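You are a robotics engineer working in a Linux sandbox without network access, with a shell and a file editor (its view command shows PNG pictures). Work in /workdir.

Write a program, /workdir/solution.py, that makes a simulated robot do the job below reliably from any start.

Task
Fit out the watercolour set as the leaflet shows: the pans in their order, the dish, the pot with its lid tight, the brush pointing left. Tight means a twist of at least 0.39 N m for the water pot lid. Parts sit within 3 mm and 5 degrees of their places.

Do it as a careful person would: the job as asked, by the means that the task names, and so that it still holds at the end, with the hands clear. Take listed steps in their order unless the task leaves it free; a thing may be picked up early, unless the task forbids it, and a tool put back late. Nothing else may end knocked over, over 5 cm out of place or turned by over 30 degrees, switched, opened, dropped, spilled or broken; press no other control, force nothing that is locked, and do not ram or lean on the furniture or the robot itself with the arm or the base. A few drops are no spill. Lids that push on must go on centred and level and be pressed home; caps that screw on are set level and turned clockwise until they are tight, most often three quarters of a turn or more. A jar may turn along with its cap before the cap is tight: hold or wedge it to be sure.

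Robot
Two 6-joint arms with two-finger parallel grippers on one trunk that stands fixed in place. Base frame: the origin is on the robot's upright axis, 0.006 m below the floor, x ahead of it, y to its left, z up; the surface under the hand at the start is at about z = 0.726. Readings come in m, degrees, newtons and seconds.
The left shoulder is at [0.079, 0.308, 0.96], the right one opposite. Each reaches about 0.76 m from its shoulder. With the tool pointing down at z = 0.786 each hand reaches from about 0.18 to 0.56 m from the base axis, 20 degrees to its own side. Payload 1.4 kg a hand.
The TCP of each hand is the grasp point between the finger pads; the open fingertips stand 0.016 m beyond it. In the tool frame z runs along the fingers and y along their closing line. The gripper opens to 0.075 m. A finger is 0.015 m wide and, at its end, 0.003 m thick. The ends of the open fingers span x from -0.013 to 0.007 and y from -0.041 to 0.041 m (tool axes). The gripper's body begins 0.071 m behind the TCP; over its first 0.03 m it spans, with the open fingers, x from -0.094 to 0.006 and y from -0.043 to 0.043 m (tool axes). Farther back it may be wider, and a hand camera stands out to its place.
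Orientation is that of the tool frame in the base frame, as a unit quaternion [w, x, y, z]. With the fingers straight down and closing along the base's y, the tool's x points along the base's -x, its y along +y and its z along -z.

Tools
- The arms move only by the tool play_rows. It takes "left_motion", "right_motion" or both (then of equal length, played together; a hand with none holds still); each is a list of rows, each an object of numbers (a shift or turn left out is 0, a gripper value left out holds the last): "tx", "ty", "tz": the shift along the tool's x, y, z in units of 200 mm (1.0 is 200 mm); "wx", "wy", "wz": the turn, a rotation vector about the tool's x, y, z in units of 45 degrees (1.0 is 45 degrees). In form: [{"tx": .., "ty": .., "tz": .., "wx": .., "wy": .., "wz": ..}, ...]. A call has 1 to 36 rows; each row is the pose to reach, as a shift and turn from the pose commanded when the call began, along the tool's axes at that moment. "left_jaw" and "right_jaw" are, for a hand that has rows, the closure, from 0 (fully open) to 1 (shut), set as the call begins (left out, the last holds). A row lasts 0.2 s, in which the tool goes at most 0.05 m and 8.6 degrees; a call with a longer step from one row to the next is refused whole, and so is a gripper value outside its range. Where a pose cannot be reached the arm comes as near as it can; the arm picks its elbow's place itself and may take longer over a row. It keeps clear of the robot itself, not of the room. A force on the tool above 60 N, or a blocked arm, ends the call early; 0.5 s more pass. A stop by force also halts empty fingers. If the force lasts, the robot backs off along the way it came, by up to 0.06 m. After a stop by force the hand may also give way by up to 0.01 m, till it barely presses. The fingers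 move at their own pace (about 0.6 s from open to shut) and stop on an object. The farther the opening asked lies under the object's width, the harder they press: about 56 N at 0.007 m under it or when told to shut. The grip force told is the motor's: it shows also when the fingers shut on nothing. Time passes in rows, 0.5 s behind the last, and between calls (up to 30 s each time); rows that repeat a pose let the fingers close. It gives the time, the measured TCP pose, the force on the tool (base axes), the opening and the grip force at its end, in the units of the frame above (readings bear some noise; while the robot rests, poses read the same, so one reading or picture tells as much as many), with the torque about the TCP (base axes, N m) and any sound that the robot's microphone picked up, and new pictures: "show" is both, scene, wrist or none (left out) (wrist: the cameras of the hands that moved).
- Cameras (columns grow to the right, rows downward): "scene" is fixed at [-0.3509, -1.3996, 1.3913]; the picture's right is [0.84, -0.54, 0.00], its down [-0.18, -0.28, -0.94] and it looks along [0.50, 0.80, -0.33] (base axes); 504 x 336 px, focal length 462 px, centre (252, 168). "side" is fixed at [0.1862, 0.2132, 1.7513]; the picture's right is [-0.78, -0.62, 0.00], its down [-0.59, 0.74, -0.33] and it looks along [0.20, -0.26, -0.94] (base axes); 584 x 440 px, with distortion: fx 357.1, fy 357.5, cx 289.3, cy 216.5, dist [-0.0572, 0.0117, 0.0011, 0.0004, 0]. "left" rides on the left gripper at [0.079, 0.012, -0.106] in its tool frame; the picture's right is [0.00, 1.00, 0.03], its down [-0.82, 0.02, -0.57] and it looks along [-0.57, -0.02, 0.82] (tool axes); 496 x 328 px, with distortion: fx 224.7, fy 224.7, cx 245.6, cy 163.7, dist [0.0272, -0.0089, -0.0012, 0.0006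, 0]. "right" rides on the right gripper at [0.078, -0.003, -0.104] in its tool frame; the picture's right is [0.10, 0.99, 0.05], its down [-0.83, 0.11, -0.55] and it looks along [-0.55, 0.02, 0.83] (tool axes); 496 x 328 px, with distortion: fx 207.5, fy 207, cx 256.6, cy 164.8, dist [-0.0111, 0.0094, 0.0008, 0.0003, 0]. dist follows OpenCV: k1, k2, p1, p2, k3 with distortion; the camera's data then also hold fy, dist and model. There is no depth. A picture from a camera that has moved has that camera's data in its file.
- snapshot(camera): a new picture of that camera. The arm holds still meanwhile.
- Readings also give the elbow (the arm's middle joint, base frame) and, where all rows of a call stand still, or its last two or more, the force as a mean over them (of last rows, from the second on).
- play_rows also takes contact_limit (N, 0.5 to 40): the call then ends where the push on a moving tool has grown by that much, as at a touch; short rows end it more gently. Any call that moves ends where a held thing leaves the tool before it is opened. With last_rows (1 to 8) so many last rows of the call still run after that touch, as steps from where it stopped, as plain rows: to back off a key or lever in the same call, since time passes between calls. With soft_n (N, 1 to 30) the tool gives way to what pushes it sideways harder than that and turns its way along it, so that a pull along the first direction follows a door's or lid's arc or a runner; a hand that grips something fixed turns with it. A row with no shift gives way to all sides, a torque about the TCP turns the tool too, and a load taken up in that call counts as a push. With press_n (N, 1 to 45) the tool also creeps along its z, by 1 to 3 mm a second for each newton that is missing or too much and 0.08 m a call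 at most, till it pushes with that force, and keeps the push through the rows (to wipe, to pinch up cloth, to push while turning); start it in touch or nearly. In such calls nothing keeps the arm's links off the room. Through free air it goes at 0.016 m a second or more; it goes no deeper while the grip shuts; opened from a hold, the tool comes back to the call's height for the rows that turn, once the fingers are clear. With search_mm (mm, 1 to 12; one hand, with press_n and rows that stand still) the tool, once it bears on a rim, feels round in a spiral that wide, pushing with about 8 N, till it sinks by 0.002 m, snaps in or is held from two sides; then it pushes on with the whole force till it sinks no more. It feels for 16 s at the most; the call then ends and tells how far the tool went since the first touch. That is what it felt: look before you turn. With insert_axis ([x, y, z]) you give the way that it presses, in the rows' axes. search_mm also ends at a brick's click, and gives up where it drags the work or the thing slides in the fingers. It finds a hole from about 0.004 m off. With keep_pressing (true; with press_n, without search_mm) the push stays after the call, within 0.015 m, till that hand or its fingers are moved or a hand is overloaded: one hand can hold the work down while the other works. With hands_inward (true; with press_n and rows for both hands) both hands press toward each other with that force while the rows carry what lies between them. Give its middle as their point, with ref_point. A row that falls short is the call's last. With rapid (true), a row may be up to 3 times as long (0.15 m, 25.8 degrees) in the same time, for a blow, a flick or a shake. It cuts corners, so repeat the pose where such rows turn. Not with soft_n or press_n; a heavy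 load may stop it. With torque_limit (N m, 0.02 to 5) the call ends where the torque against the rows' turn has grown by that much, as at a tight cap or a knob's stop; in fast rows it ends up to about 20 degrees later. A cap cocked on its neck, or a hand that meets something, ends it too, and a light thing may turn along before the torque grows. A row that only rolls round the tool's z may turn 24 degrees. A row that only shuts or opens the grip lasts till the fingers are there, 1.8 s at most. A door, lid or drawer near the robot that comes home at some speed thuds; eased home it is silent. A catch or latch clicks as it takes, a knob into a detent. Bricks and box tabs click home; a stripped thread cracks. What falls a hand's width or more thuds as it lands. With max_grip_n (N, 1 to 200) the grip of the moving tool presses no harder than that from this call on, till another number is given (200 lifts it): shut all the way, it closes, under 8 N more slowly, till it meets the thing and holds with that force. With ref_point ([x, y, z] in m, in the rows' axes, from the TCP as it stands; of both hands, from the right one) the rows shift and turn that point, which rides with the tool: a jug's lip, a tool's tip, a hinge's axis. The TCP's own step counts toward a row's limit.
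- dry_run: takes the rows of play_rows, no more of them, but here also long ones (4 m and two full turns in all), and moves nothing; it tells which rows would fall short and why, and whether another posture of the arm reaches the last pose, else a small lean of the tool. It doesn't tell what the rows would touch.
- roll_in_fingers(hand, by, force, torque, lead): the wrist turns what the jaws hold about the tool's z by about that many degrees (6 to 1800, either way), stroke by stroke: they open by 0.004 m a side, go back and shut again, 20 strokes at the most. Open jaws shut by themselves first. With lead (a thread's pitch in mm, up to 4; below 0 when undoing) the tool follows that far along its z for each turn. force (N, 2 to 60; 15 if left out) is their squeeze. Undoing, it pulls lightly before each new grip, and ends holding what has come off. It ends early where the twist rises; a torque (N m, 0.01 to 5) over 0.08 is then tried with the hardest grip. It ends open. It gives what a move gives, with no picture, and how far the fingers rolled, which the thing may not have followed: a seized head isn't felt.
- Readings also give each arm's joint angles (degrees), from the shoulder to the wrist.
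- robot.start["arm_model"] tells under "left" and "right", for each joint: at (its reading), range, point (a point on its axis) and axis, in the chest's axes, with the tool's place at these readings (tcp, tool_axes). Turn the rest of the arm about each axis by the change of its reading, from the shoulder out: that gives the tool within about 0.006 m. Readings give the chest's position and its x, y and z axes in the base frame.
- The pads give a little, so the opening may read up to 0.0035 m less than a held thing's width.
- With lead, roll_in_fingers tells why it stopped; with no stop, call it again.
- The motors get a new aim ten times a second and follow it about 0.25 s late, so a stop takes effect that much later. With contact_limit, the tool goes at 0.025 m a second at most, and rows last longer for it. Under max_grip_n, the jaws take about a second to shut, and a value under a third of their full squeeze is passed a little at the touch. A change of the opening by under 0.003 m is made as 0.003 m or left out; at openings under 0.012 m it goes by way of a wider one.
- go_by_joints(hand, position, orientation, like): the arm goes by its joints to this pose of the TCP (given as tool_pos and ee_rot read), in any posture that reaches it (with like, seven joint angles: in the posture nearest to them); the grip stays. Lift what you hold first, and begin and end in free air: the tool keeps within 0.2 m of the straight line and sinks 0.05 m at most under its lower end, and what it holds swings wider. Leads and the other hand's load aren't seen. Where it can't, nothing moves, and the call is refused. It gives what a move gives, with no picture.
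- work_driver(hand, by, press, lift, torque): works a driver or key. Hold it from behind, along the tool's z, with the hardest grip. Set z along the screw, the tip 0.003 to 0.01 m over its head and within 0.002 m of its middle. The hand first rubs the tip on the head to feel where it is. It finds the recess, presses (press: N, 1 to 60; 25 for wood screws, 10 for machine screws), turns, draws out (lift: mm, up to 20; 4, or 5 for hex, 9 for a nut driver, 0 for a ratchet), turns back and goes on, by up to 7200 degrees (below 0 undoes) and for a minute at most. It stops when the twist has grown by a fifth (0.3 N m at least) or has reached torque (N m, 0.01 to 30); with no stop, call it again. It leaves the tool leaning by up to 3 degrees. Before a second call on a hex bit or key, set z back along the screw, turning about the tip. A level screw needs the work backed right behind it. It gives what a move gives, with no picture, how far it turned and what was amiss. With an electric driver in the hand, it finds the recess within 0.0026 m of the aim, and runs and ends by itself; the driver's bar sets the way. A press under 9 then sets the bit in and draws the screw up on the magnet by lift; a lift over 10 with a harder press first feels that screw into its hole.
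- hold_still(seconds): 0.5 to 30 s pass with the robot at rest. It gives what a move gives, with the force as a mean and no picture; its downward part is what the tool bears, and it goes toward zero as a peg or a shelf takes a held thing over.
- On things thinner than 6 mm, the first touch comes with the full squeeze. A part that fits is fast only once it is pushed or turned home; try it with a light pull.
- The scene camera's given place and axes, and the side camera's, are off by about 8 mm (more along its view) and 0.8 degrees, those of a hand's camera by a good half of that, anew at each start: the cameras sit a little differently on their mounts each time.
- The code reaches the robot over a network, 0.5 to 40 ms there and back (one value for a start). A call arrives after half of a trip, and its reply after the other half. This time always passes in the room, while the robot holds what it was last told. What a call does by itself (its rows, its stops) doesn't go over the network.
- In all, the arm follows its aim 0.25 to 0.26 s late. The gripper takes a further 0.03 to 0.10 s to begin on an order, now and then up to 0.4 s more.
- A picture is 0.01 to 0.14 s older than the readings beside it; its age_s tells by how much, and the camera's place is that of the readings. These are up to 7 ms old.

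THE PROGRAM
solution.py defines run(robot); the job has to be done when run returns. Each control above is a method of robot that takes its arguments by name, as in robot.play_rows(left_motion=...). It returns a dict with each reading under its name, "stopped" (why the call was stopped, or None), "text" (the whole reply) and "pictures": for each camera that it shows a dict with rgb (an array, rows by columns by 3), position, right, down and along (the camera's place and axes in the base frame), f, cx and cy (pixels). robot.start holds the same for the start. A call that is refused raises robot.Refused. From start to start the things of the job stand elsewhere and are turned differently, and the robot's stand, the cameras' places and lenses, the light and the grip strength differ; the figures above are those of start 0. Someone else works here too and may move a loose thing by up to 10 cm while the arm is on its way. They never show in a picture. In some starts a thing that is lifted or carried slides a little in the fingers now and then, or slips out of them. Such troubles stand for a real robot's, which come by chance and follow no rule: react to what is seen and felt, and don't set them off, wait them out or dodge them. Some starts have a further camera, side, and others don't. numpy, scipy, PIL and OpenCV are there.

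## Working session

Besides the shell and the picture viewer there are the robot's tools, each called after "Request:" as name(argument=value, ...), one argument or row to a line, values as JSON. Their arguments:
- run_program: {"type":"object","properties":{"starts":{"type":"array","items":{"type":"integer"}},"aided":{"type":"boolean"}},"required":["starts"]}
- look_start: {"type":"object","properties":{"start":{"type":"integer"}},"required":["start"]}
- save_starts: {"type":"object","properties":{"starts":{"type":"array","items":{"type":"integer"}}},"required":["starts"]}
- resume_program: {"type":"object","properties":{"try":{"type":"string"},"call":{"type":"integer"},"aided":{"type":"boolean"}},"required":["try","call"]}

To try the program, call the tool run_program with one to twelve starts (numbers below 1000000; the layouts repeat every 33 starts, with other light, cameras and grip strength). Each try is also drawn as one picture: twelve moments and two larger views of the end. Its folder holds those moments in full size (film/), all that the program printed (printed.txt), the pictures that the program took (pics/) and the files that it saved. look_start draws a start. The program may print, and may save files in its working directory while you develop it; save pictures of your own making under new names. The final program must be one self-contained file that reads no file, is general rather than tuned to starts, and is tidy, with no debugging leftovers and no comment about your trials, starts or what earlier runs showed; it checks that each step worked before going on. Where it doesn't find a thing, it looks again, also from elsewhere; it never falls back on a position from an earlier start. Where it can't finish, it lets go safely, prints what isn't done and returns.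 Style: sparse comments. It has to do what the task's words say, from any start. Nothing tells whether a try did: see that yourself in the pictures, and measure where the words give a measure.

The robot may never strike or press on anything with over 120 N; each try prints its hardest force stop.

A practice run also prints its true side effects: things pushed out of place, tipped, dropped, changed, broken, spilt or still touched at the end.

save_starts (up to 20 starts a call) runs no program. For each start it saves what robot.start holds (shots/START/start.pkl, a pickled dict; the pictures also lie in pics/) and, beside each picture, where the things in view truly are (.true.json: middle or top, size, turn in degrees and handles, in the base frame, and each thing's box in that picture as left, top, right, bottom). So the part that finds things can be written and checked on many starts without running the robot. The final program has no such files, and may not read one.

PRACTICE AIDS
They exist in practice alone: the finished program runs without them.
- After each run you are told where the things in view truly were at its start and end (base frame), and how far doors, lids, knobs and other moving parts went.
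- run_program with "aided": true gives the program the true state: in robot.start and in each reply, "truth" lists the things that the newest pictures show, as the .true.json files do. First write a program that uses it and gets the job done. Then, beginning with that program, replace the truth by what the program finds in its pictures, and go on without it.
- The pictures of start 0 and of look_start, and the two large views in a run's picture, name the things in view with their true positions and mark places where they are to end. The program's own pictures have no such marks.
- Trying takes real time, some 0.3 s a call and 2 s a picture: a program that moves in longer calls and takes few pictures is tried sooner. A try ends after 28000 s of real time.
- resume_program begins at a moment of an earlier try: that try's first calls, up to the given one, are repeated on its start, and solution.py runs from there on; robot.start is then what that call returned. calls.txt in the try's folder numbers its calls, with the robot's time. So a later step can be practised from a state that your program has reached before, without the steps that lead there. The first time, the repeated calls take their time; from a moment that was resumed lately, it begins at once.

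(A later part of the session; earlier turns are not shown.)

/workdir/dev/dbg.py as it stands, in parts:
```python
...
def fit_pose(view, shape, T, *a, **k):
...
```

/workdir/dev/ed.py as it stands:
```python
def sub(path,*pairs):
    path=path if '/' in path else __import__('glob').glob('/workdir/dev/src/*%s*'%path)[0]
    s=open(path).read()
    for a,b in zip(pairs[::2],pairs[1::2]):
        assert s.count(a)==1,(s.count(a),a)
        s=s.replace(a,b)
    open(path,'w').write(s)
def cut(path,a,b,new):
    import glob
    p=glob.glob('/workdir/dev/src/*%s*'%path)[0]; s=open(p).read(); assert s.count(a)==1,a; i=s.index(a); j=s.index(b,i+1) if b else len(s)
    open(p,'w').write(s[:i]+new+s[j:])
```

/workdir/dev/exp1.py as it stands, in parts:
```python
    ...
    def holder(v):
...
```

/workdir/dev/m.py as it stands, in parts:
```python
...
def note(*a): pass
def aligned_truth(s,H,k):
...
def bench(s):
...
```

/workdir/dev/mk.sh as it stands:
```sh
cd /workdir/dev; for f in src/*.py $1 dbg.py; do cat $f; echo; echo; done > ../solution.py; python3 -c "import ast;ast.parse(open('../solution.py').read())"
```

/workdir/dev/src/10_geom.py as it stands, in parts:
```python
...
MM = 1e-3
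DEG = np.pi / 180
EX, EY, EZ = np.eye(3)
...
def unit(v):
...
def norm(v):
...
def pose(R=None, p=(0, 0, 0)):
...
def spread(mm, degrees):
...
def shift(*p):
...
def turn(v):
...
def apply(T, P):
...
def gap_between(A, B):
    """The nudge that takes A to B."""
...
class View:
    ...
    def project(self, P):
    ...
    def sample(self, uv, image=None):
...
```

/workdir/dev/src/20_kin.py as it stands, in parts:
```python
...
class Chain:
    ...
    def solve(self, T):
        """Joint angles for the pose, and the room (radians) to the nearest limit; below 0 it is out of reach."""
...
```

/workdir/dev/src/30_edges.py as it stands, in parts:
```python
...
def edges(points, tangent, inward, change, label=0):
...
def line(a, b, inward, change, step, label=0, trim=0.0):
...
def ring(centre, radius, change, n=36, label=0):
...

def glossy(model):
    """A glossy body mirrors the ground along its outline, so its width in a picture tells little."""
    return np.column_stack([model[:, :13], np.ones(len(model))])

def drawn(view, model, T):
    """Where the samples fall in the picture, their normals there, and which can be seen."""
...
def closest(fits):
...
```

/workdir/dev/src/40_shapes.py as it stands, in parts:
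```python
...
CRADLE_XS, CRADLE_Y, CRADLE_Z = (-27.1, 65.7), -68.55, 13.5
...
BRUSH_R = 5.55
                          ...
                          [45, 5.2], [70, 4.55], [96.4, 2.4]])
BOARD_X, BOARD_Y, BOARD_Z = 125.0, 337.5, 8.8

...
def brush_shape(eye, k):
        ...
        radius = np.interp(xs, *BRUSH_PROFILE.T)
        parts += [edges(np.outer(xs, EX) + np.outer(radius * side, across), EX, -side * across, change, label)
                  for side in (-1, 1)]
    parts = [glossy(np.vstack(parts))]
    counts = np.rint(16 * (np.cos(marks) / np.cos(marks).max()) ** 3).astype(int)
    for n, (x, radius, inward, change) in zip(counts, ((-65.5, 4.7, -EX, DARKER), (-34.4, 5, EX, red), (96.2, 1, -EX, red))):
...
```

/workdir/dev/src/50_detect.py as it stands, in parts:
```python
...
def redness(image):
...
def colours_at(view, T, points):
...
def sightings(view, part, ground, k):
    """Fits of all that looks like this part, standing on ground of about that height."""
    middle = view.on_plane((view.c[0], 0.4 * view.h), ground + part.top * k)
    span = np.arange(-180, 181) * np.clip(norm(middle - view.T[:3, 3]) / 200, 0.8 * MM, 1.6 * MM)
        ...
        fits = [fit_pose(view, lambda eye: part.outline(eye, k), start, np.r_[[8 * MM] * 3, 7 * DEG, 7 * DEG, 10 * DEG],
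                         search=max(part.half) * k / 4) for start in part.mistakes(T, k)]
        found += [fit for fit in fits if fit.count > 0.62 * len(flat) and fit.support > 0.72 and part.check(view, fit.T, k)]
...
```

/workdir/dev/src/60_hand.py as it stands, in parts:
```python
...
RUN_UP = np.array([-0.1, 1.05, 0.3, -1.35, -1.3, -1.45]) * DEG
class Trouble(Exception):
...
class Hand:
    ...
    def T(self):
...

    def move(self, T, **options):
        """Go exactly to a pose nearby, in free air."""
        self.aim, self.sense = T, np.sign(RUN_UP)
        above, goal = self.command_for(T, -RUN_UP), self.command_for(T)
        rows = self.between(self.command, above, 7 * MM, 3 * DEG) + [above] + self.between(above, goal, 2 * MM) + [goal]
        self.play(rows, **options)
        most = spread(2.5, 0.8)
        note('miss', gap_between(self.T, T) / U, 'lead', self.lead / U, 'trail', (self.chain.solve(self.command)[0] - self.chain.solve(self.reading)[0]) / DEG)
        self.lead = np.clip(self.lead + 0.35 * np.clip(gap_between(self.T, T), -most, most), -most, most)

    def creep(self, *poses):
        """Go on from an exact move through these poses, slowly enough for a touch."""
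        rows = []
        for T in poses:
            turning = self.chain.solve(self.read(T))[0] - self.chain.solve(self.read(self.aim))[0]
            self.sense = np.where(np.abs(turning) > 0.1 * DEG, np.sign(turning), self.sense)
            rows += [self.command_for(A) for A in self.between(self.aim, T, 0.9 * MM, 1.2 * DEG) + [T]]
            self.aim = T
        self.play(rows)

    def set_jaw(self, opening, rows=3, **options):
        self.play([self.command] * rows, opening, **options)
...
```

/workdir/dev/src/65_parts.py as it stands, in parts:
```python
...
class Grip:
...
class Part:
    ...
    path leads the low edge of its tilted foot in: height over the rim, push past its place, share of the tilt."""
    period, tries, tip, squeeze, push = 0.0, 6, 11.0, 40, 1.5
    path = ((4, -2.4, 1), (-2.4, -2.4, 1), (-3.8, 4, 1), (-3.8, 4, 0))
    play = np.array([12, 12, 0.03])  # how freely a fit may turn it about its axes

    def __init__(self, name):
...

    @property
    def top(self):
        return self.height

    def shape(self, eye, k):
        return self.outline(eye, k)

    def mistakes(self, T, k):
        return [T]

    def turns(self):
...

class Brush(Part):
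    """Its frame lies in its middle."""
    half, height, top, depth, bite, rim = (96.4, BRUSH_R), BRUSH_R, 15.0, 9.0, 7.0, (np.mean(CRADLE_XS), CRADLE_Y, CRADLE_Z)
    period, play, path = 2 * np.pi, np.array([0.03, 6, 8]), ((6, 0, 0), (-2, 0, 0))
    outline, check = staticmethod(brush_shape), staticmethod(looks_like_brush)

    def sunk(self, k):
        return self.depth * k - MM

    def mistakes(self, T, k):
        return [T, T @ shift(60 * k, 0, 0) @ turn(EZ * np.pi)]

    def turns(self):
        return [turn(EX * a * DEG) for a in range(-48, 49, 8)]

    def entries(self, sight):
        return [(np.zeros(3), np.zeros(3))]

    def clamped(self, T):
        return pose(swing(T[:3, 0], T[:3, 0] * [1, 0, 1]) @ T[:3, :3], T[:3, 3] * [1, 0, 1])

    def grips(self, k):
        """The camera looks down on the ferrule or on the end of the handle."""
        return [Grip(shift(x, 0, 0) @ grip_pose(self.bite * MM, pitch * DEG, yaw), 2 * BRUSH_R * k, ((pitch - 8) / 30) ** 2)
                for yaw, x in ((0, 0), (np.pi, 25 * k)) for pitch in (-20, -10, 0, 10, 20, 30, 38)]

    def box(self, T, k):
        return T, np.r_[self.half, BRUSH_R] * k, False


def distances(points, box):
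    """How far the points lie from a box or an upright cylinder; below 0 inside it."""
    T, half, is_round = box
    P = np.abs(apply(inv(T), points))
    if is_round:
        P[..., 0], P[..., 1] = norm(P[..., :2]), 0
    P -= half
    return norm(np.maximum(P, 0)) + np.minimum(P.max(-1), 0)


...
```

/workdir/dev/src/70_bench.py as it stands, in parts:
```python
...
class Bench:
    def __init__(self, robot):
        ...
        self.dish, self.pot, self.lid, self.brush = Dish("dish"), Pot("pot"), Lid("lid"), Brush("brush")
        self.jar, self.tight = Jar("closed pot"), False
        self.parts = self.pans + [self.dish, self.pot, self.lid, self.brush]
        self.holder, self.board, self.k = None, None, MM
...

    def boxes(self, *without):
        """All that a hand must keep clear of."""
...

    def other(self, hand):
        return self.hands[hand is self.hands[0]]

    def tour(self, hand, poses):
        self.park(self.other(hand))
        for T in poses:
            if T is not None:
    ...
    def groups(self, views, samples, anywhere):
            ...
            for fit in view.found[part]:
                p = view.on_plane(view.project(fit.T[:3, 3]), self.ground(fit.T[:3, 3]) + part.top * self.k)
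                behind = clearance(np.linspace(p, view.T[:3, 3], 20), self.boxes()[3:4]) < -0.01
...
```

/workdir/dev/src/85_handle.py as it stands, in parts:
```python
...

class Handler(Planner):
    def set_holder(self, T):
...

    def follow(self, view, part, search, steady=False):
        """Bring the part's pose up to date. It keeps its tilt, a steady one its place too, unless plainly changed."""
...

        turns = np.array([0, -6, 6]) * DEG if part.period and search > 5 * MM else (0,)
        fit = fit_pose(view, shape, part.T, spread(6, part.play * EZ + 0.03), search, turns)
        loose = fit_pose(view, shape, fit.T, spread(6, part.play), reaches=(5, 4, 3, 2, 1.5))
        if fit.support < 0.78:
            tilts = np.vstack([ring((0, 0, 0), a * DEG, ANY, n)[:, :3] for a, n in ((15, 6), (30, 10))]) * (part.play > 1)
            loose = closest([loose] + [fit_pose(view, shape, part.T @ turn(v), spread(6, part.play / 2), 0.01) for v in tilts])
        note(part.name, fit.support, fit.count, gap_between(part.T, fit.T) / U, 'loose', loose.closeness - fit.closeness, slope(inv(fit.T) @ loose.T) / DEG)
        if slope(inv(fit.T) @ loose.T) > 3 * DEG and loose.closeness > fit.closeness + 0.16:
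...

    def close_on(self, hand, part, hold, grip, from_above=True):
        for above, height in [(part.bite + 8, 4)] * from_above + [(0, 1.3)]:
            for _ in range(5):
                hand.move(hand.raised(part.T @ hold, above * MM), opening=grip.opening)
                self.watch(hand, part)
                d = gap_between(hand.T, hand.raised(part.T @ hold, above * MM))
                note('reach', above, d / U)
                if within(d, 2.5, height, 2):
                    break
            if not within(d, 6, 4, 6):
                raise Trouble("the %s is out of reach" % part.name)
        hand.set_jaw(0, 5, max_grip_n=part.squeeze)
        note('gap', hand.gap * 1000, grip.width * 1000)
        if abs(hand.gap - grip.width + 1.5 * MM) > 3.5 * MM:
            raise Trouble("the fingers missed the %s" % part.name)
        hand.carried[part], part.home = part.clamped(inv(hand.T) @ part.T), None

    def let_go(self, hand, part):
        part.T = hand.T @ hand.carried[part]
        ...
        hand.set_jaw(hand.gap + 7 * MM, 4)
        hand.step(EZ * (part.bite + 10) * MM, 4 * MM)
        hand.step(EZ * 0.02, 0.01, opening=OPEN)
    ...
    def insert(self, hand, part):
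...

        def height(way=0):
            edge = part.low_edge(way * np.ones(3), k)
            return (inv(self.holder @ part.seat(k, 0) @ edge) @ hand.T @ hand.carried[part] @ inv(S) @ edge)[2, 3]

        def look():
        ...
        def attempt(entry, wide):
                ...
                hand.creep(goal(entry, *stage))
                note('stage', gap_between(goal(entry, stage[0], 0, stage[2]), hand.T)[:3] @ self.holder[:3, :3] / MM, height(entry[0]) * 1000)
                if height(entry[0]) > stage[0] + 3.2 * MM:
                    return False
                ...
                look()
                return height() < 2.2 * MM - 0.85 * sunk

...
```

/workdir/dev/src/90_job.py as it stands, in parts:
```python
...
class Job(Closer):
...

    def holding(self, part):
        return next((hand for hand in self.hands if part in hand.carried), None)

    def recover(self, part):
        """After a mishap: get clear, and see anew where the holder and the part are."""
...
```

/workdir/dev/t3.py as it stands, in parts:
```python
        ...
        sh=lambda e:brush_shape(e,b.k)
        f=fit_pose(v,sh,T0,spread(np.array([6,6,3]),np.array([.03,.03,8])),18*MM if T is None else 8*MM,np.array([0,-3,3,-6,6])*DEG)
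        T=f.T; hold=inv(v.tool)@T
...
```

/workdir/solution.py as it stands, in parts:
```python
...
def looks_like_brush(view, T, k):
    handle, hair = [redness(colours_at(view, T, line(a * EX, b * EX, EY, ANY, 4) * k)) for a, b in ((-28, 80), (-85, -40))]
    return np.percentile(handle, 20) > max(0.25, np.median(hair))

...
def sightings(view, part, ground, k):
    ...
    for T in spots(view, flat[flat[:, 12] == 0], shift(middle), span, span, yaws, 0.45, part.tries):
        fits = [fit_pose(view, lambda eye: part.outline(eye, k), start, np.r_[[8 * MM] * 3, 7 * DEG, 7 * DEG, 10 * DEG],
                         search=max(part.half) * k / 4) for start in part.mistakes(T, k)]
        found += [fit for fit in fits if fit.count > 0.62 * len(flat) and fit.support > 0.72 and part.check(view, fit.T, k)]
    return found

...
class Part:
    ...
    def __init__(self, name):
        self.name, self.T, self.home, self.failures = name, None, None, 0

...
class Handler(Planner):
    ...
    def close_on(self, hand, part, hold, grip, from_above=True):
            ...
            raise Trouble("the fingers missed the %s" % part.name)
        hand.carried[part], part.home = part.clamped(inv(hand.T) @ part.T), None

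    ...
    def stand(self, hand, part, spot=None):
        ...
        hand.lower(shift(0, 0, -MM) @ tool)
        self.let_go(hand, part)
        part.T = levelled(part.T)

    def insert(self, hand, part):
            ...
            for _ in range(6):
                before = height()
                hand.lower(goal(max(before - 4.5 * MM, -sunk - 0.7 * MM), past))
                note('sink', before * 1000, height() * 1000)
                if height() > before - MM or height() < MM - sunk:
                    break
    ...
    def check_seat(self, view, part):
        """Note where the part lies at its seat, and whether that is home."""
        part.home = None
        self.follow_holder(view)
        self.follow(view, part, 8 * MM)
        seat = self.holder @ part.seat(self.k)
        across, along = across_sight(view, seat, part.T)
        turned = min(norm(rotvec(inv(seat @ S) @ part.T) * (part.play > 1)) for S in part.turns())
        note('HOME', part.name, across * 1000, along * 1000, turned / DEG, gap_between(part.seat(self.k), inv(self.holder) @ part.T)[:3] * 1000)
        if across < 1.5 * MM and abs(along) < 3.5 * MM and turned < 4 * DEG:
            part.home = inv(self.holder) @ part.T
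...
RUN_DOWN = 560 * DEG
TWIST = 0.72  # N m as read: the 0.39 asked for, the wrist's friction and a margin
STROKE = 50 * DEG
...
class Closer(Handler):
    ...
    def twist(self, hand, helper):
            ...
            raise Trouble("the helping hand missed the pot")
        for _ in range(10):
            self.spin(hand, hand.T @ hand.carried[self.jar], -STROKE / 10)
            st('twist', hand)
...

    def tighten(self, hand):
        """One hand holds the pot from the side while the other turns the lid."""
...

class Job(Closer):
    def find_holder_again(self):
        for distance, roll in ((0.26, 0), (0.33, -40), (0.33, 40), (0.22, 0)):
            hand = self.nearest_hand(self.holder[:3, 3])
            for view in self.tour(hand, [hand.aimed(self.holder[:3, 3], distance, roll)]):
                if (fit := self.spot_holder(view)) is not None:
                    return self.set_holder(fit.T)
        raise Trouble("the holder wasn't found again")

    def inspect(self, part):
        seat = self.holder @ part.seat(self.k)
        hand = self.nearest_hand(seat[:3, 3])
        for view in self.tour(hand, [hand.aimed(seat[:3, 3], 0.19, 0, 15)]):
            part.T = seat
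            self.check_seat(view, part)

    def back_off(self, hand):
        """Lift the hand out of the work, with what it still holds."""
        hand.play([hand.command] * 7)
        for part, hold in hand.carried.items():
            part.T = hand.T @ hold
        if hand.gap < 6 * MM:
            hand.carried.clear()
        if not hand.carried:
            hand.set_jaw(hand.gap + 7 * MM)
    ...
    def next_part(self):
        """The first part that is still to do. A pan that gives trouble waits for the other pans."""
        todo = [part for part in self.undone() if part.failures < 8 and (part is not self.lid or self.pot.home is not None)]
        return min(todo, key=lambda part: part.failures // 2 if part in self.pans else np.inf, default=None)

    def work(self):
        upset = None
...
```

View /workdir/dev/b.png

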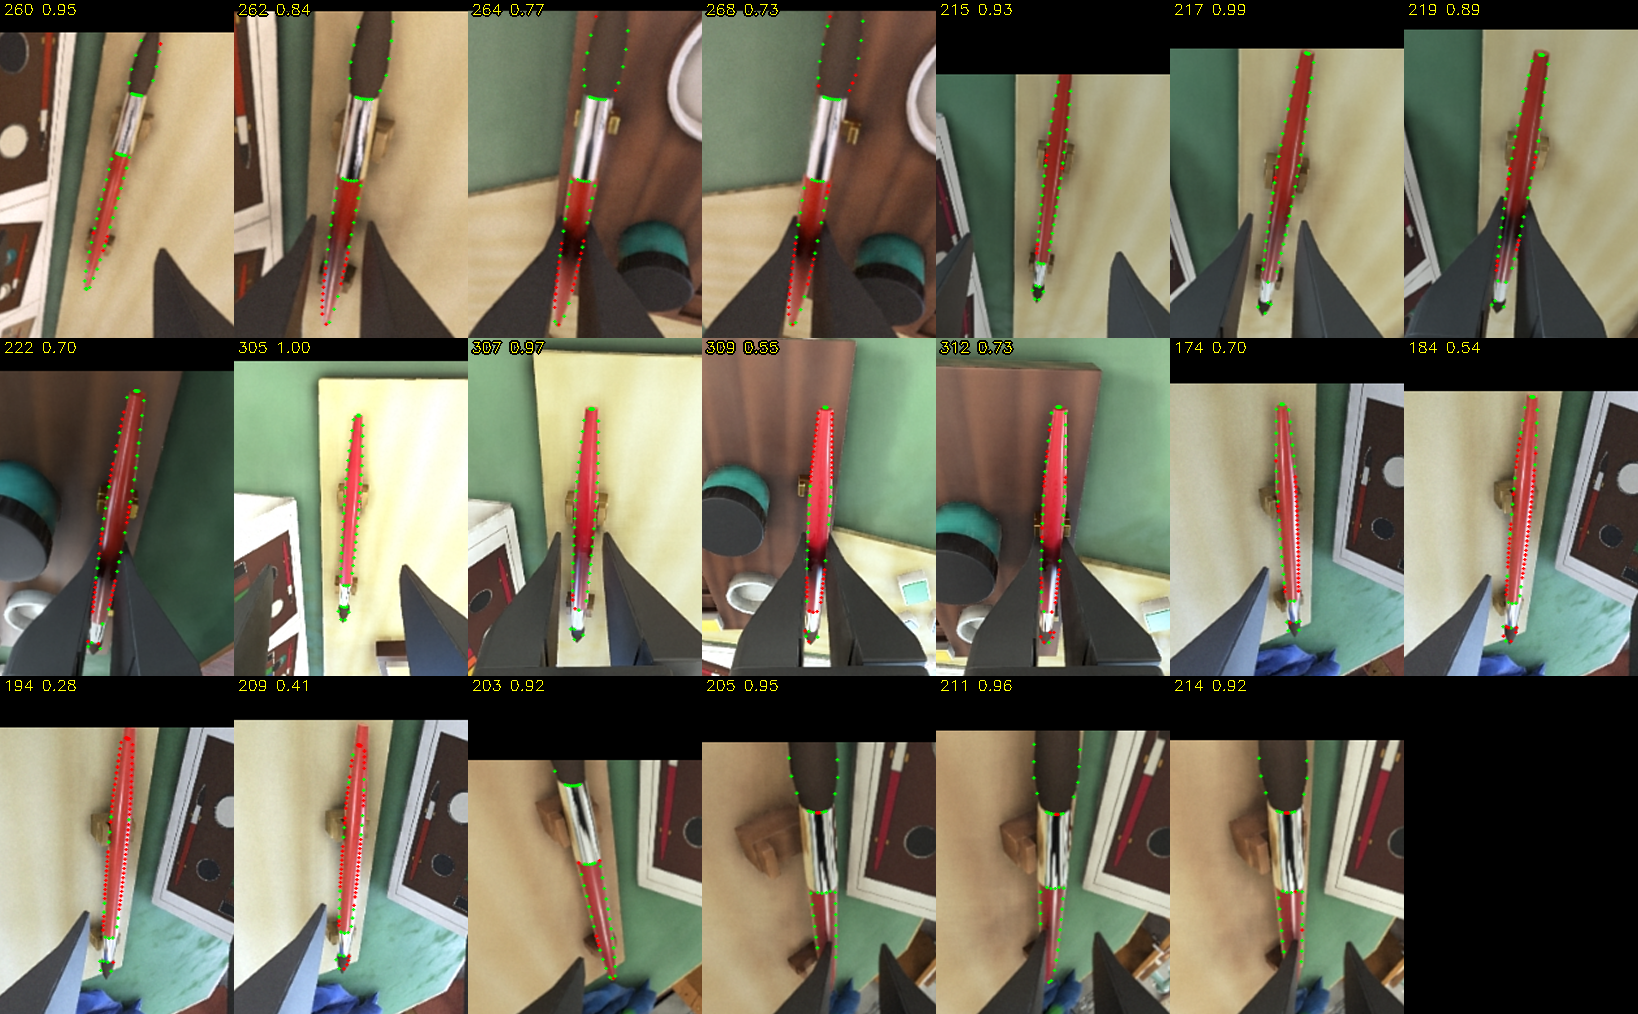

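```bash
cd /workdir/dev; python3 - <<'EOF'
from ed import *
sub('30_edges','def glossy(model):','def glossy(model, blur=1.0):','np.ones(len(model))])','np.ones(len(model)) * blur])')
sub('40_shapes','''        parts += [edges(np.outer(xs, EX) + np.outer(radius * side, across), EX, -side * across, change, label)
                  for side in (-1, 1)]
    parts = [glossy(np.vstack(parts))]
''','''        parts += [glossy(edges(np.outer(xs, EX) + np.outer(radius * side, across), EX, -side * across, change, label),
                         30 * radius / np.hypot(xs - eye[0] / k, off)) for side in (-1, 1)]
''')
sub('50_detect','part.mistakes(T, k)','part.guesses(view, T, k)','ground + part.top * k','ground + max(part.height, 12) * k')
sub('65_parts','''    @property
    def top(self):
        return self.height

''','','''    def mistakes(self, T, k):
        return [T]
''','''    def guesses(self, view, T, k):
        return [T]
''',
'''    play = np.array([12, 12, 0.03])  # how freely a fit may turn it about its axes
''','''    give, play = 6, np.array([12, 12, 0.03])  # how freely a fit may shift it along its axes, and turn it about them
''',
'period, tries, tip, squeeze, push = 0.0, 6, 11.0, 40, 1.5','period, tries, tip, squeeze, push, leeway = 0.0, 6, 11.0, 40, 1.5, 6')
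cut('65_parts','class Brush(Part):','def distances','''class Brush(Part):
    """Its frame lies in its middle."""
    half, height, depth, bite, rim = (96.4, BRUSH_R), BRUSH_R, 6.0, 7.0, (np.mean(CRADLE_XS), CRADLE_Y, CRADLE_Z)
    period, leeway, path = 2 * np.pi, 1.3, ((4, 0, 0), (-3, 0, 0))
    give, play = np.array([6, 6, 1]), np.array([0.03, 6, 8])
    outline, check = staticmethod(brush_shape), staticmethod(looks_like_brush)

    def sunk(self, k):
        return self.depth * k

    def guesses(self, view, T, k):
        """Either way round, about the middle of the red stretch."""
        xs = np.arange(-100, 160, 2.0)
        red = np.tanh(redness(view.sample(view.project(apply(T, np.outer(xs, EX) * k)))))
        middle = xs[np.convolve(red, np.ones(65), "same").argmax()]
        return [T @ shift(middle * k, 0, 0) @ turn(EZ * a) @ shift(-31 * k, 0, 0) for a in (0, np.pi)]

    def turns(self):
        return [turn(EX * a * DEG) for a in range(-48, 49, 8)]

    def entries(self, sight):
        return [(np.zeros(3), np.zeros(3))]

    def clamped(self, T):
        x = unit(T[:3, 0] * [1, 0, 1])
        y = -np.sign(x[0]) * EY
        return pose(np.column_stack([x, y, np.cross(x, y)]), T[:3, 3] * [1, 0, 1])

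    def grips(self, k):
        """The camera looks down on the ferrule or on the end of the handle. Off its rests it allows only a short bite."""
        ways = itertools.product(((0, 0), (np.pi, 28 * k)), (-15, 0, 10, 20, 30, 38), (0, 3))
        return [Grip(shift(x, 0, 0) @ grip_pose((self.bite - less) * MM, pitch * DEG, yaw), 2 * BRUSH_R * k,
                     ((pitch - 8) / 30) ** 2 + 0.4 * less + 0.2 * bool(x)) for (yaw, x), pitch, less in ways]

    def box(self, T, k):
        return T, np.r_[self.half, BRUSH_R] * k, False


''')
sub('70_bench','''        self.jar, self.tight = Jar("closed pot"), False
''','''        self.jar, self.tight, self.on_rests = Jar("closed pot"), False, True
''','''    def boxes(self, *without):''','''    def level(self, part, p):
        """The height of the part's frame when it lies at p. The brush starts out on two rests."""
        raised = part is self.brush and self.on_rests and (part.T is None or norm(p[:2] - part.T[:2, 3]) < 0.025)
        return self.ground(p) + (REST_Z if raised else part.height) * self.k

    def boxes(self, *without):''','self.ground(fit.T[:3, 3]) + part.top * self.k','self.level(part, fit.T[:3, 3])',
'''    def other(self, hand):
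        return self.hands[hand is self.hands[0]]
''','''    def other(self, hand):
        return self.hands[hand is self.hands[0]]

    def holding(self, part):
        return next((hand for hand in self.hands if part in hand.carried), None)
''')
sub('90_job','''    def holding(self, part):
        return next((hand for hand in self.hands if part in hand.carried), None)

''','')
sub('40_shapes','BOARD_X, BOARD_Y, BOARD_Z = 125.0, 337.5, 8.8','BOARD_X, BOARD_Y, BOARD_Z, REST_Z = 125.0, 337.5, 8.8, 14.5')
sub('85_handle','''class Handler(Planner):''','''def way_out(tool):
    """Upward, within the plane between the jaws."""
    return unit(EZ - tool[2, 1] * tool[:3, 1])


class Handler(Planner):''',
'''turns = np.array([0, -6, 6]) * DEG if''','''turns = np.array([0, -3, 3, -6, 6]) * DEG if''',
'spread(6, part.play * EZ + 0.03)','spread(part.give, part.play * EZ + 0.03)',
'''        loose = fit_pose(view, shape, fit.T, spread(6, part.play), reaches=(5, 4, 3, 2, 1.5))
        if fit.support < 0.78:
            tilts = np.vstack([ring((0, 0, 0), a * DEG, ANY, n)[:, :3] for a, n in ((15, 6), (30, 10))]) * (part.play > 1)
            loose = closest([loose] + [fit_pose(view, shape, part.T @ turn(v), spread(6, part.play / 2), 0.01) for v in tilts])
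''','''        loose = fit if part is self.brush and not self.holding(part) else self.tilted(view, part, shape, fit)
''',
'''    def follow(self, view''','''    def tilted(self, view, part, shape, fit):
        """The best fit with the tilt set free."""
        fits = [fit_pose(view, shape, fit.T, spread(part.give, part.play), reaches=(5, 4, 3, 2, 1.5))]
        if fit.support < 0.78:
            tilts = np.vstack([ring((0, 0, 0), a * DEG, ANY, n)[:, :3] for a, n in ((15, 6), (30, 10))]) * (part.play > 1)
            fits += [fit_pose(view, shape, part.T @ turn(tilt), spread(part.give, part.play / 2), 0.01) for tilt in tilts]
        return closest(fits)

    def follow(self, view''',
'''        hand.step(EZ * (part.bite + 10) * MM, 4 * MM)''','''        hand.step(way_out(hand.T) * (part.bite + 10) * MM, 4 * MM)''')
cut('85_handle','    def close_on(self','        hand.set_jaw(0, 5, max_grip_n=part.squeeze)','''    def close_on(self, hand, part, hold, grip, from_above=True):
        def goal(above):
            return hand.raised(shift(way_out(part.T @ hold) * above * MM) @ part.T @ hold, 0)

        for above, height in [(part.bite + 10, 4)] * from_above + [(0, 1.3)]:
            # With the jaws one over the other, a run-up would bring the lower one against the part.
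            go = hand.move if above or abs(goal(0)[2, 1]) < 0.35 else hand.creep
            for _ in range(5):
                go(goal(above), opening=grip.opening)
                self.watch(hand, part)
                d = gap_between(hand.T, goal(above))
                note('reach', above, d / U)
                if within(d, 2.5, height, 2):
                    break
            if not within(d, 6, 4, 6):
                raise Trouble("the %s is out of reach" % part.name)
        self.on_rests &= part is not self.brush
''')
cut('60_hand','    def move(self','    def set_jaw','''    def move(self, T, **options):
        """Go exactly to a pose nearby, in free air."""
        self.aim, self.sense = T, np.sign(RUN_UP)
        above, goal = self.command_for(T, -RUN_UP), self.command_for(T)
        rows = self.between(self.command, above, 7 * MM, 3 * DEG) + [above] + self.between(above, goal, 2 * MM) + [goal]
        self.play(rows, **options)
        most = spread(2.5, 0.8)
        note('miss', gap_between(self.T, T) / U, 'lead', self.lead / U, 'trail', (self.chain.solve(self.command)[0] - self.chain.solve(self.reading)[0]) / DEG)
        self.lead = np.clip(self.lead + 0.35 * np.clip(gap_between(self.T, T), -most, most), -most, most)

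    def creep(self, T, **options):
        """Go straight on from an exact move, slowly enough for a touch."""
        turning = self.chain.solve(self.read(T))[0] - self.chain.solve(self.read(self.aim))[0]
        self.sense = np.where(np.abs(turning) > 0.1 * DEG, np.sign(turning), self.sense)
        path, self.aim = self.between(self.aim, T, 0.9 * MM, 1.2 * DEG), T
        self.play([self.command_for(A) for A in path + [T]], **options)

''')
EOF
sed -i 's/np.array(\[6,6,3\])/np.array([6,6,1])/' t3.py; python3 t3.py | grep "^6\|^1 \|^0 26[0-3]" | cut -c1-90; cat > t.py <<'EOF'
from m import *
import time
for s in map(int,sys.argv[1:]):
    b,V=bench(s); t=time.time(); g=b.groups(V,[b.brush],False); TT=aligned_truth(s,b.holder,b.k)['red paint brush'][0]
    print(s,[(round(w,1),(gap_between(TT,T)/U).round(1)[[0,1,2,5]]) for w,T,_ in g[:2]],round(time.time()-t))
EOF
(python3 t.py 0 1 3 > /tmp/o1 & python3 t.py 6 10 > /tmp/o2; wait); cat /tmp/o1 /tmp/o2
```

```text
0 260 0 0.98 16/14/4 z-lvl -1.5 hold  vs truth [11.6 -4.8  0.6] 0
0 261 0 0.87 16/12/1 z-lvl -2.3 hold  vs truth [12.9 -5.2 -0.3] 0
0 262 0 0.83 16/10/1 z-lvl -2.7 hold  vs truth [12.9 -5.6 -0.6] 0
0 263 1 0.82 16/11/0 z-lvl 17.4 hold [-0.7  2.7  9.7] vs truth [11.9 -5.3  1.4] 1
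1 215 0 0.92 4/6/0 z-lvl -0.4 hold  vs truth [-8.9  9.4 -6.7] 0
1 216 0 1.00 2/4/0 z-lvl -0.6 hold  vs truth [-9.1 11.1 -7. ] 0
1 217 0 0.99 2/3/16 z-lvl -0.0 hold  vs truth [-9.1 10.9 -6.4] 0
1 218 0 0.98 2/3/16 z-lvl 0.0 hold  vs truth [-9.3 10.8 -6.4] 0
1 219 1 0.88 2/3/16 z-lvl 21.4 hold [26.4  0.   8. ] vs truth [-10.9   9.7  -5. ] 1
1 220 1 0.76 2/3/16 z-lvl 46.0 hold [25.1 -0.5  7.3] vs truth [-4.4  9.9 -3.8] 1
1 221 1 0.76 2/3/16 z-lvl 28.1 hold [24.9 -0.2  6.9] vs truth [-4.7  9.8 -2.8] 2
1 222 1 0.72 2/3/16 z-lvl 28.3 hold [24.9 -0.3  6.8] vs truth [-5.2  9.8 -2.7] 2
1 223 1 0.70 2/3/16 z-lvl 15.0 hold [24.8 -0.1  6.6] vs truth [-5.   8.6 -3.7] 3
6 174 0 0.70 0/4/16 z-lvl -2.1 hold  vs truth [ 2.8  3.2 -3.2] 0
6 179 0 0.63 1/5/0 z-lvl -2.5 hold  vs truth [ 3.4  3.3 -3.6] 0
6 184 0 0.75 1/5/16 z-lvl -4.7 hold  vs truth [ 0.4  2.4 -5.8] 0
6 189 0 0.69 2/5/0 z-lvl -5.0 hold  vs truth [ 0.9  1.7 -6.1] 0
6 194 0 0.65 2/5/0 z-lvl -5.3 hold  vs truth [ 0.8  2.  -6.4] 0
6 199 0 0.71 2/5/13 z-lvl -5.3 hold  vs truth [ 0.3  2.  -6.3] 0
6 204 0 0.65 2/5/0 z-lvl -5.6 hold  vs truth [ 0.6  1.9 -6.6] 0
6 209 0 0.72 3/5/16 z-lvl -5.6 hold  vs truth [-0.1  2.  -6.7] 0
0 [(np.float64(9.3), array([-3.2, -1.2,  0.8,  0.2])), (np.float64(0.9), array([  4.4,  58.7,   0.8, 172.6]))] 22
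1 [(np.float64(7.8), array([-1.3, -3.1, -1.7, -1. ])), (np.float64(0.7), array([-11.2, -50.2,  -1.7, 178.3]))] 20
3 [(np.float64(13.7), array([-1.4, -0.3, -0.2,  0.4])), (np.float64(0.9), array([ -15.4,  -60.7,   -0.2, -178.2]))] 21
6 [(np.float64(6.3), array([-3.1,  0.9,  0. ,  2. ])), (np.float64(0.2), array([-13.4,  62.9,   0. , 173.4]))] 21
10 [(np.float64(1.3), array([-2.9,  2. , -0.6, -2.3])), (np.float64(1.1), array([   8.3,  -61.1,   -0.6, -174.2]))] 21
```

```bash
cd /workdir/dev; cat > t.py <<'EOF'
from m import *
for s in map(int,sys.argv[1:]):
    b,V=bench(s); TT=aligned_truth(s,b.holder,b.k)['red paint brush'][0]; p=b.brush; k=b.k; flat=p.outline(EZ,k)
    for i,v in enumerate(V):
        if drawn(v,flat,TT)[2].mean()<0.6: continue
        o=[]
        for T in p.guesses(v,TT,k):
            f=fit_pose(v,lambda e:p.outline(e,k),T,np.r_[[8*MM]*3,7*DEG,7*DEG,10*DEG],search=24*MM)
            hair=np.median(colours_at(v,f.T,line(-84*EX,-68*EX,EY,ANY,1.5)*k),0)
            o.append('%.2f %.2f %d hair %.2f %.2f'%(f.support,f.count/len(flat),p.check(v,f.T,k),redness(hair),hair.mean()/v.white))
        print(s,i,'%.2f'%norm(v.T[:3,3]-TT[:3,3]),' | '.join(o))
EOF
python3 t.py 10 6 3
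```

```text
10 2 0.64 0.94 0.80 1 hair 0.19 0.23 | 0.90 0.68 1 hair -0.28 0.45
10 6 0.55 0.74 0.53 1 hair 0.08 0.34 | 0.69 0.52 0 hair -0.01 0.30
10 7 0.53 0.60 0.59 0 hair -0.05 0.48 | 0.69 0.35 1 hair -0.02 0.31
10 9 0.64 0.99 0.62 1 hair 0.17 0.28 | 0.85 0.36 1 hair 0.03 0.77
10 14 0.46 0.87 0.78 1 hair 0.21 0.23 | 0.68 0.61 1 hair -0.31 0.36
10 16 0.44 0.91 0.82 1 hair 0.21 0.27 | 0.88 0.66 1 hair -0.32 0.40
10 21 0.56 0.46 0.41 1 hair 0.24 0.38 | 0.61 0.55 0 hair 0.36 0.60
10 26 0.37 0.96 0.83 1 hair 0.21 0.28 | 0.65 0.57 1 hair -0.33 0.30
10 27 0.45 0.94 0.67 1 hair 0.20 0.29 | 0.75 0.60 0 hair 0.71 0.48
10 30 0.41 0.91 0.64 1 hair 0.18 0.25 | 0.89 0.57 1 hair -0.24 0.59
10 37 0.36 1.00 0.74 1 hair 0.18 0.28 | 0.70 0.51 1 hair -0.31 0.48
10 38 0.42 0.98 0.91 1 hair 0.19 0.28 | 0.94 0.69 1 hair -0.00 0.23
10 39 0.48 0.84 0.63 1 hair 0.17 0.29 | 0.80 0.44 1 hair 0.02 0.18
6 12 0.57 0.94 0.87 1 hair -0.01 0.58 | 0.63 0.57 1 hair 0.03 0.81
6 13 0.51 0.94 0.80 1 hair -0.02 0.45 | 0.62 0.56 1 hair 0.08 0.73
6 15 0.47 0.94 0.83 1 hair -0.05 0.43 | 0.60 0.49 1 hair -0.08 0.43
6 17 0.47 0.99 0.91 1 hair 0.05 0.31 | 0.67 0.61 1 hair 0.04 0.77
6 21 0.63 0.82 0.75 1 hair -0.01 0.37 | 0.55 0.49 1 hair 0.04 0.74
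6 26 0.39 0.88 0.76 1 hair -0.02 0.28 | 0.59 0.50 1 hair 0.09 0.57
6 27 0.47 0.88 0.78 1 hair 0.01 0.33 | 0.64 0.56 1 hair 0.12 0.52
6 28 0.49 1.00 0.76 1 hair 0.11 0.47 | 0.63 0.60 1 hair 0.04 0.76
6 30 0.43 0.98 0.75 1 hair 0.06 0.28 | 0.83 0.43 1 hair -0.04 0.27
6 36 0.41 0.94 0.75 1 hair 0.09 0.30 | 0.89 0.53 1 hair -0.03 0.34
6 37 0.37 0.94 0.80 1 hair 0.09 0.26 | 0.65 0.60 1 hair 0.01 0.80
6 38 0.39 1.00 0.83 1 hair 0.09 0.28 | 0.70 0.69 1 hair -0.01 0.87
3 1 0.73 0.84 0.76 1 hair 0.26 0.27 | 0.78 0.72 1 hair -0.16 0.42
3 6 0.44 1.00 0.75 1 hair 0.21 0.27 | 0.65 0.52 1 hair -0.23 0.56
3 7 0.46 1.00 0.62 1 hair 0.22 0.33 | 0.68 0.53 1 hair -0.26 0.54
3 9 0.57 0.87 0.59 1 hair 0.22 0.29 | 0.85 0.40 1 hair -0.01 0.95
3 12 0.53 0.87 0.83 1 hair 0.23 0.25 | 0.83 0.73 1 hair -0.16 0.48
3 13 0.46 0.32 0.25 1 hair 0.09 0.82 | 0.59 0.40 0 hair 0.01 0.31
3 15 0.43 0.94 0.85 1 hair 0.25 0.21 | 0.81 0.60 1 hair -0.12 0.60
3 16 0.42 0.98 0.65 1 hair 0.05 0.28 | 0.69 0.62 1 hair -0.15 0.46
3 17 0.42 0.89 0.84 1 hair 0.26 0.22 | 0.73 0.66 1 hair -0.17 0.46
3 20 0.57 0.85 0.67 1 hair 0.10 0.27 | 0.67 0.61 1 hair -0.13 0.36
3 21 0.61 0.62 0.35 1 hair 0.30 0.29 | 0.90 0.36 1 hair 0.30 0.63
3 26 0.31 0.87 0.74 1 hair 0.26 0.19 | 0.61 0.53 1 hair -0.10 0.23
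3 27 0.39 0.95 0.69 1 hair 0.25 0.22 | 0.84 0.59 1 hair 0.24 0.50
3 28 0.44 1.00 0.98 1 hair 0.22 0.27 | 0.86 0.66 1 hair -0.21 0.55
3 30 0.39 0.94 0.65 1 hair -0.01 0.28 | 0.72 0.64 1 hair -0.24 0.54
3 36 0.34 1.00 0.95 1 hair 0.22 0.29 | 0.75 0.63 1 hair -0.24 0.53
3 37 0.30 1.00 0.98 1 hair 0.21 0.33 | 0.67 0.61 1 hair -0.24 0.53
3 38 0.32 1.00 0.90 1 hair 0.19 0.30 | 0.68 0.63 1 hair -0.22 0.50
3 39 0.37 0.99 0.67 1 hair 0.20 0.29 | 0.68 0.53 1 hair -0.23 0.47
3 43 0.25 0.99 0.74 1 hair 0.19 0.31 | 0.80 0.44 1 hair -0.28 0.47
```

```bash
cd /workdir/dev; python3 - <<'EOF'
from ed import *
cut('50_detect','        fits = [fit_pose(view, lambda eye: part.outline','    return found','''        fits = [fit_pose(view, lambda eye: part.outline(eye, k), start, spread(8, np.array([7, 7, 10])), max(part.half) * k / 4)
                for start in part.guesses(view, T, k)]
        fit = max(fits, key=lambda fit: fit.count)
        whole = min(len(flat), len(part.outline(apply(inv(fit.T), view.T[:3, 3]), k)))
        if fit.count > 0.62 * whole and fit.support > 0.72 and part.check(view, fit.T, k):
            found.append(fit)
''')
sub('50_detect','''    handle, hair = [redness(colours_at(view, T, line(a * EX, b * EX, EY, ANY, 4) * k)) for a, b in ((-28, 80), (-85, -40))]
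    return np.percentile(handle, 20) > max(0.25, np.median(hair))''','''    handle, hair = [colours_at(view, T, line(a * EX, b * EX, EY, ANY, 1.5) * k) for a, b in ((-28, 80), (-84, -68))]
    hair = np.median(hair, 0)
    return np.percentile(redness(handle), 20) > max(0.25, redness(hair)) and hair.mean() < 0.55 * view.white''')
sub('88_lid','TWIST = 0.72  # N m as read: the 0.39 asked for, the wrist\'s friction and a margin','TWIST, LEAST_TWIST = 0.9, 0.6  # N m as read, which includes the wrist\'s friction')
cut('88_lid','        for _ in range(10):\n            self.spin','    def tighten','''        turned, twists = 0, [0]
        while turned < STROKE:
            step = (5 if twists[-1] < 0.3 else 2.5) * DEG
            self.spin(hand, hand.T @ hand.carried[self.jar], -step)
            st('twist', hand)
            turned += step
            twists.append(np.dot(hand.reply[hand.name + "_ft_torque"], (hand.reading @ hand.carried[self.jar])[:3, 2]))
            # Weak pads slip on a tight lid before the full twist is reached.
            if twists[-1] > TWIST or np.sum(np.array(twists) > LEAST_TWIST) > 12:
                return True
        return False

''')
cut('90_job','    def find_holder_again','    def back_off','''    def find_holder_again(self):
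        near = self.nearest_hand(self.holder[:3, 3])
        for (distance, roll), hand in itertools.product(((0.26, 0), (0.33, -40), (0.33, 40)), (near, self.other(near))):
            for view in self.tour(hand, [hand.aimed(self.holder[:3, 3], distance, roll)]):
                if (fit := self.spot_holder(view)) is not None:
                    return self.set_holder(fit.T)
        raise Trouble("the holder wasn't found again")

    def inspect(self, part):
        """See whether the part sits in its place, from more than one side if need be."""
        seat = self.holder @ part.seat(self.k)
        hand, seen = self.nearest_hand(seat[:3, 3]), None
        for view in self.tour(hand, [hand.aimed(seat[:3, 3], 0.19, roll, 5) for roll in (0, -45, 45)]):
            with contextlib.suppress(Trouble):
                self.check_seat(view, part)
                seen = part.T
                if part.home is not None:
                    break
        if seen is None:
            raise Trouble("the %s isn't at its place" % part.name)
        part.T = seen

''')
cut('90_job','    def work(self)',None,'''    def give_up(self, part):
        if hand := self.holding(part):
            for spot in (None, part.taken_from):
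                with contextlib.suppress(Trouble):
                    return self.stand(hand, part, spot)
            self.let_go(hand, part)

    def work(self):
        upset = None
        for _ in range(120):
            part = upset if upset in self.parts else self.next_part()
            if part is None:
                break
            try:
                self.recover(part) if upset else self.advance(part)
                upset = None
            except Trouble as trouble:
                note('TROUBLE', trouble)
                part.failures += 1
                upset = part if part.failures <= PATIENCE else None
            if part.failures >= PATIENCE and not upset:
                self.give_up(part)

    def survey(self):
        views = self.calibrate()
        self.read_leaflet(views)
        with contextlib.suppress(Trouble):
            self.search(self.parts, views)

    def review(self):
        self.find_holder_again()
        for part in self.parts:
            if part.home is not None:
                with contextlib.suppress(Trouble):
                    self.inspect(part)

    def withdraw(self, hand):
        for part in list(hand.carried):
            self.give_up(part)
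        self.park(hand)


def run(robot):
    job = Job(robot)
    try:
        job.survey()
        for _ in range(3):
            if job.next_part() is not None:
                job.work()
                note('REVIEW')
                job.review()
    except (Trouble, robot.Refused) as trouble:
        print("Stopped early:", trouble)
    for hand in job.hands:
        with contextlib.suppress(Trouble, robot.Refused):
            job.withdraw(hand)
    undone = [part.name + " (lid not tight)" * (part is job.jar and not job.tight) for part in job.undone()]
    print("Not done: " + ", ".join(undone) if undone else "The set is fitted out.")
''')
sub('90_job','class Job(Closer):','PATIENCE = 8  # mishaps with one part before it is given up\n\n\nclass Job(Closer):','part.failures < 8 and','part.failures < PATIENCE and')
sub('65_parts','self.name, self.T, self.home, self.failures = name, None, None, 0','self.name, self.T, self.home, self.taken_from, self.failures = name, None, None, None, 0')
sub('85_handle','''        hand.carried[part], part.home = part.clamped(inv(hand.T) @ part.T), None''','''        hand.carried[part], part.home, part.taken_from = part.clamped(inv(hand.T) @ part.T), None, part.T''',
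'''        part.home = None
        self.follow_holder(view)
        self.follow(view, part, 8 * MM)
        seat = self.holder @ part.seat(self.k)
''','''        part.T, part.home = self.holder @ part.seat(self.k), None
        self.follow_holder(view)
        part.T = seat = self.holder @ part.seat(self.k)
        self.follow(view, part, 8 * MM)
''','''        self.let_go(hand, part)
        part.T = self.holder @ part.seat(self.k)
''','''        self.let_go(hand, part)
''',
'''        if across < 1.5 * MM and abs(along) < 3.5 * MM and turned < 4 * DEG:''','''        if across < 1.7 * MM and abs(along) < 0.028 * norm(seat[:3, 3] - view.T[:3, 3]) and turned < 4 * DEG:''',
'''        def height(way=0):
            edge = part.low_edge(way * np.ones(3), k)
            return (inv(self.holder @ part.seat(k, 0) @ edge) @ hand.T @ hand.carried[part] @ inv(S) @ edge)[2, 3]
''','''        def place(way=np.zeros(3)):
            """Where the foot, or its edge on that side, is as seen from the mouth of the seat."""
            edge = part.low_edge(way, k)
            return (inv(self.holder @ part.seat(k, 0) @ edge) @ hand.T @ hand.carried[part] @ inv(S) @ edge)[:3, 3]
''','height(entry[0]) * 1000)','place(entry[0])[2] * 1000)','if height(entry[0]) > stage','if place(entry[0])[2] > stage','before = height()','before = place()[2]',
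"note('sink', before * 1000, height() * 1000)","note('sink', before * 1000, place()[2] * 1000)",
'if height() > before - MM or height() < MM - sunk:','if not MM - sunk < place()[2] < before - MM:',
'return height() < 2.2 * MM - 0.85 * sunk','return place()[2] < 2.2 * MM - 0.85 * sunk and abs(place()[0]) < part.leeway * MM')
EOF
cat > exp10.py <<'EOF'
EOF
sh mk.sh exp10.py; python3 - <<'EOF'
import ast,builtins,sys
src=open('/workdir/solution.py').read(); t=ast.parse(src)
defined=set(dir(builtins))
for n in ast.walk(t):
    if isinstance(n,(ast.FunctionDef,ast.ClassDef)): defined.add(n.name)
    if isinstance(n,ast.Name) and isinstance(n.ctx,ast.Store): defined.add(n.id)
    if isinstance(n,ast.arg): defined.add(n.arg)
    if isinstance(n,ast.alias): defined.add(n.asname or n.name)
    if isinstance(n,ast.ExceptHandler): defined.add(n.name)
print({n.id for n in ast.walk(t) if isinstance(n,ast.Name)}-defined)
EOF
grep -n "\.top\b\|height()" src/*.py; (python3 tplan.py 0 10 > /tmp/o1 & python3 tplan.py 10 20 > /tmp/o2; wait); cat /tmp/o1 /tmp/o2
```

```text
set()
0 l10:0.0 l10:0.0 l42:2.8>l10:0.0 l42n:3.0>r10:0.0 l20:0.4 l20n:2.1>r10:0.0 r20:0.3 l10:1.8>r20:0.4 r10:0.0 r10:0.0 r10:0.0 r10:0.0  9s
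1 l20n:0.8 l10:0.0 l20:0.3 r10:0.0 r28:1.5 l28:1.0 r20:1.3 l10:1.5>r10:0.0 r10:0.0 r10:0.0 r10:0.0 r10:0.2  8s
2 l28:1.9>r10:0.0 l10:1.5>r10:0.0 l20:1.6>r10:0.0 l42n:3.2>r10:0.0 l50:4.6>r10:0.0 l20:1.6>r10:0.0 l28:1.3 l28:1.3 r10:0.0 r10:0.0 r10:0.0 r10:0.2  9s
3 l28n:2.4>r10:0.3 l10:1.5>r10:0.0 l44n:3.7>r10:0.0 l41n:3.5>r10:0.0 l28:1.5 l20:0.8 l20:0.4 l20:1.5 r10:0.0 r10:0.0 r10:0.0 r10:0.2  9s
4 l28:1.4 l20:0.7 l20n:1.5 l20:0.4 l10:0.0 l10:0.0 l10:0.0 l10:0.0 r10:0.0 r10:0.0 r10:0.0 r10:0.0  6s
5 l20:0.3 l20:8.9 l10:0.0 l10:0.0 l10:0.0 l10:0.0 l20:0.3 l20:0.4 l10:0.0 r20:0.3 r20:0.3 r0:0.3  6s
6 l10:2.9>r28:1.6 l10:2.3>r20:0.9 l28:2.2>r20:0.4 l10:1.5>r10:0.0 l20:1.6>r10:0.0 l10:1.5>r10:0.0 l10:1.5>r10:0.0 r10:0.5 r20:0.3 r0:0.1 r28:1.1 r10:0.3  10s
7 l28:1.2 l20:0.4 l10:0.1 l10:0.0 l10:0.0 l20:0.4 l20:1.6>l10:0.0 l0:0.1 r10:0.0 r10:0.0 r0:0.3 r0:0.1  7s
8 l10:1.5>r10:0.0 r28:1.1 l10:1.5>r10:0.0 l10:1.5>r10:0.0 l20n:1.9>r10:0.0 r10:0.0 l10:0.8 l0:0.9 r10:0.0 r10:0.0 r10:0.0 r10:0.2  9s
9 l28:1.9>r10:0.0 l10:1.5>r10:0.0 l20:1.6>r10:0.0 l10:0.5 l20n:1.3 l35n:2.5>r10:0.0 l0:0.1 l35n:2.5>l10:0.0 r10:0.0 r20:0.3 r20:0.3 r10:0.0  9s
10 l10:0.0 l10:0.0 l10:0.1 l10:0.0 l20:0.4 l20:0.4 l28:1.4 l35:2.5 r20:0.2 r10:2.4>l28:1.1 r20:2.6>l28:1.2 r20:1.7  7s
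11 l20n:0.9 l28n:2.6 l20n:1.4 l20n:1.4 l28n:2.8 l20n:2.0 l28n:2.6 l28n:2.8 l0:0.3 r20:0.3 r20:0.4 r0:0.3  6s
12 l42:3.2>r20:0.4 l28:1.3 l20:0.5 l20:0.4 l20:0.9 l28:1.4 l10:0.0 l10:0.0 r0:0.1 r10:0.0 r10:0.0 r10:0.2  7s
13 l35n:2.6>l0:0.1 l10:0.0 l10:0.3 l20:0.4 l28:1.2 l20:1.0 l10:1.5>r10:0.0 r10:0.0 r10:0.0 r0:0.1 r10:0.0 r10:0.0  7s
14 l10:0.0 l28:1.3 l10:0.1 l10:0.0 l28:1.3 l10:0.4 l20:0.5 l28:1.3 r0:0.1 r10:0.0 r10:0.0 r10:0.2  6s
15 l10:0.0 l10:0.0 l10:0.0 l10:0.0 l10:0.2 l20:0.3 l28:1.1 l28:1.7 r20:0.3 r10:0.0 r0:0.2 r10:0.2  6s
16 l10:0.0 l10:0.0 l10:0.0 l10:0.0 l10:0.0 l10:0.0 l10:0.0 l10:0.4 r10:0.0 r10:0.0 r0:0.2 r10:0.0  6s
17 l20n:0.9 l20n:1.5 l20n:1.5 r10:0.0 l42:2.9>r10:0.0 l20n:1.8 l35n:2.6>r10:0.0 l20:1.9>r20:0.3 r10:0.0 r10:0.0 r10:0.0 r10:0.0  8s
18 l10:0.1 l10:0.0 l28n:2.2>l10:0.0 l10:0.0 l10:0.0 l28n:2.4>l10:0.0 l20:0.4 l20:0.5 r10:0.0 r0:0.2 r0:0.2 r10:0.1  8s
19 l20:0.4 l10:0.0 l10:0.0 l10:0.0 l10:0.0 l10:0.0 l10:0.1 l20:0.4 r10:0.0 r20:0.6 r20:0.8 r10:0.1  6s
```

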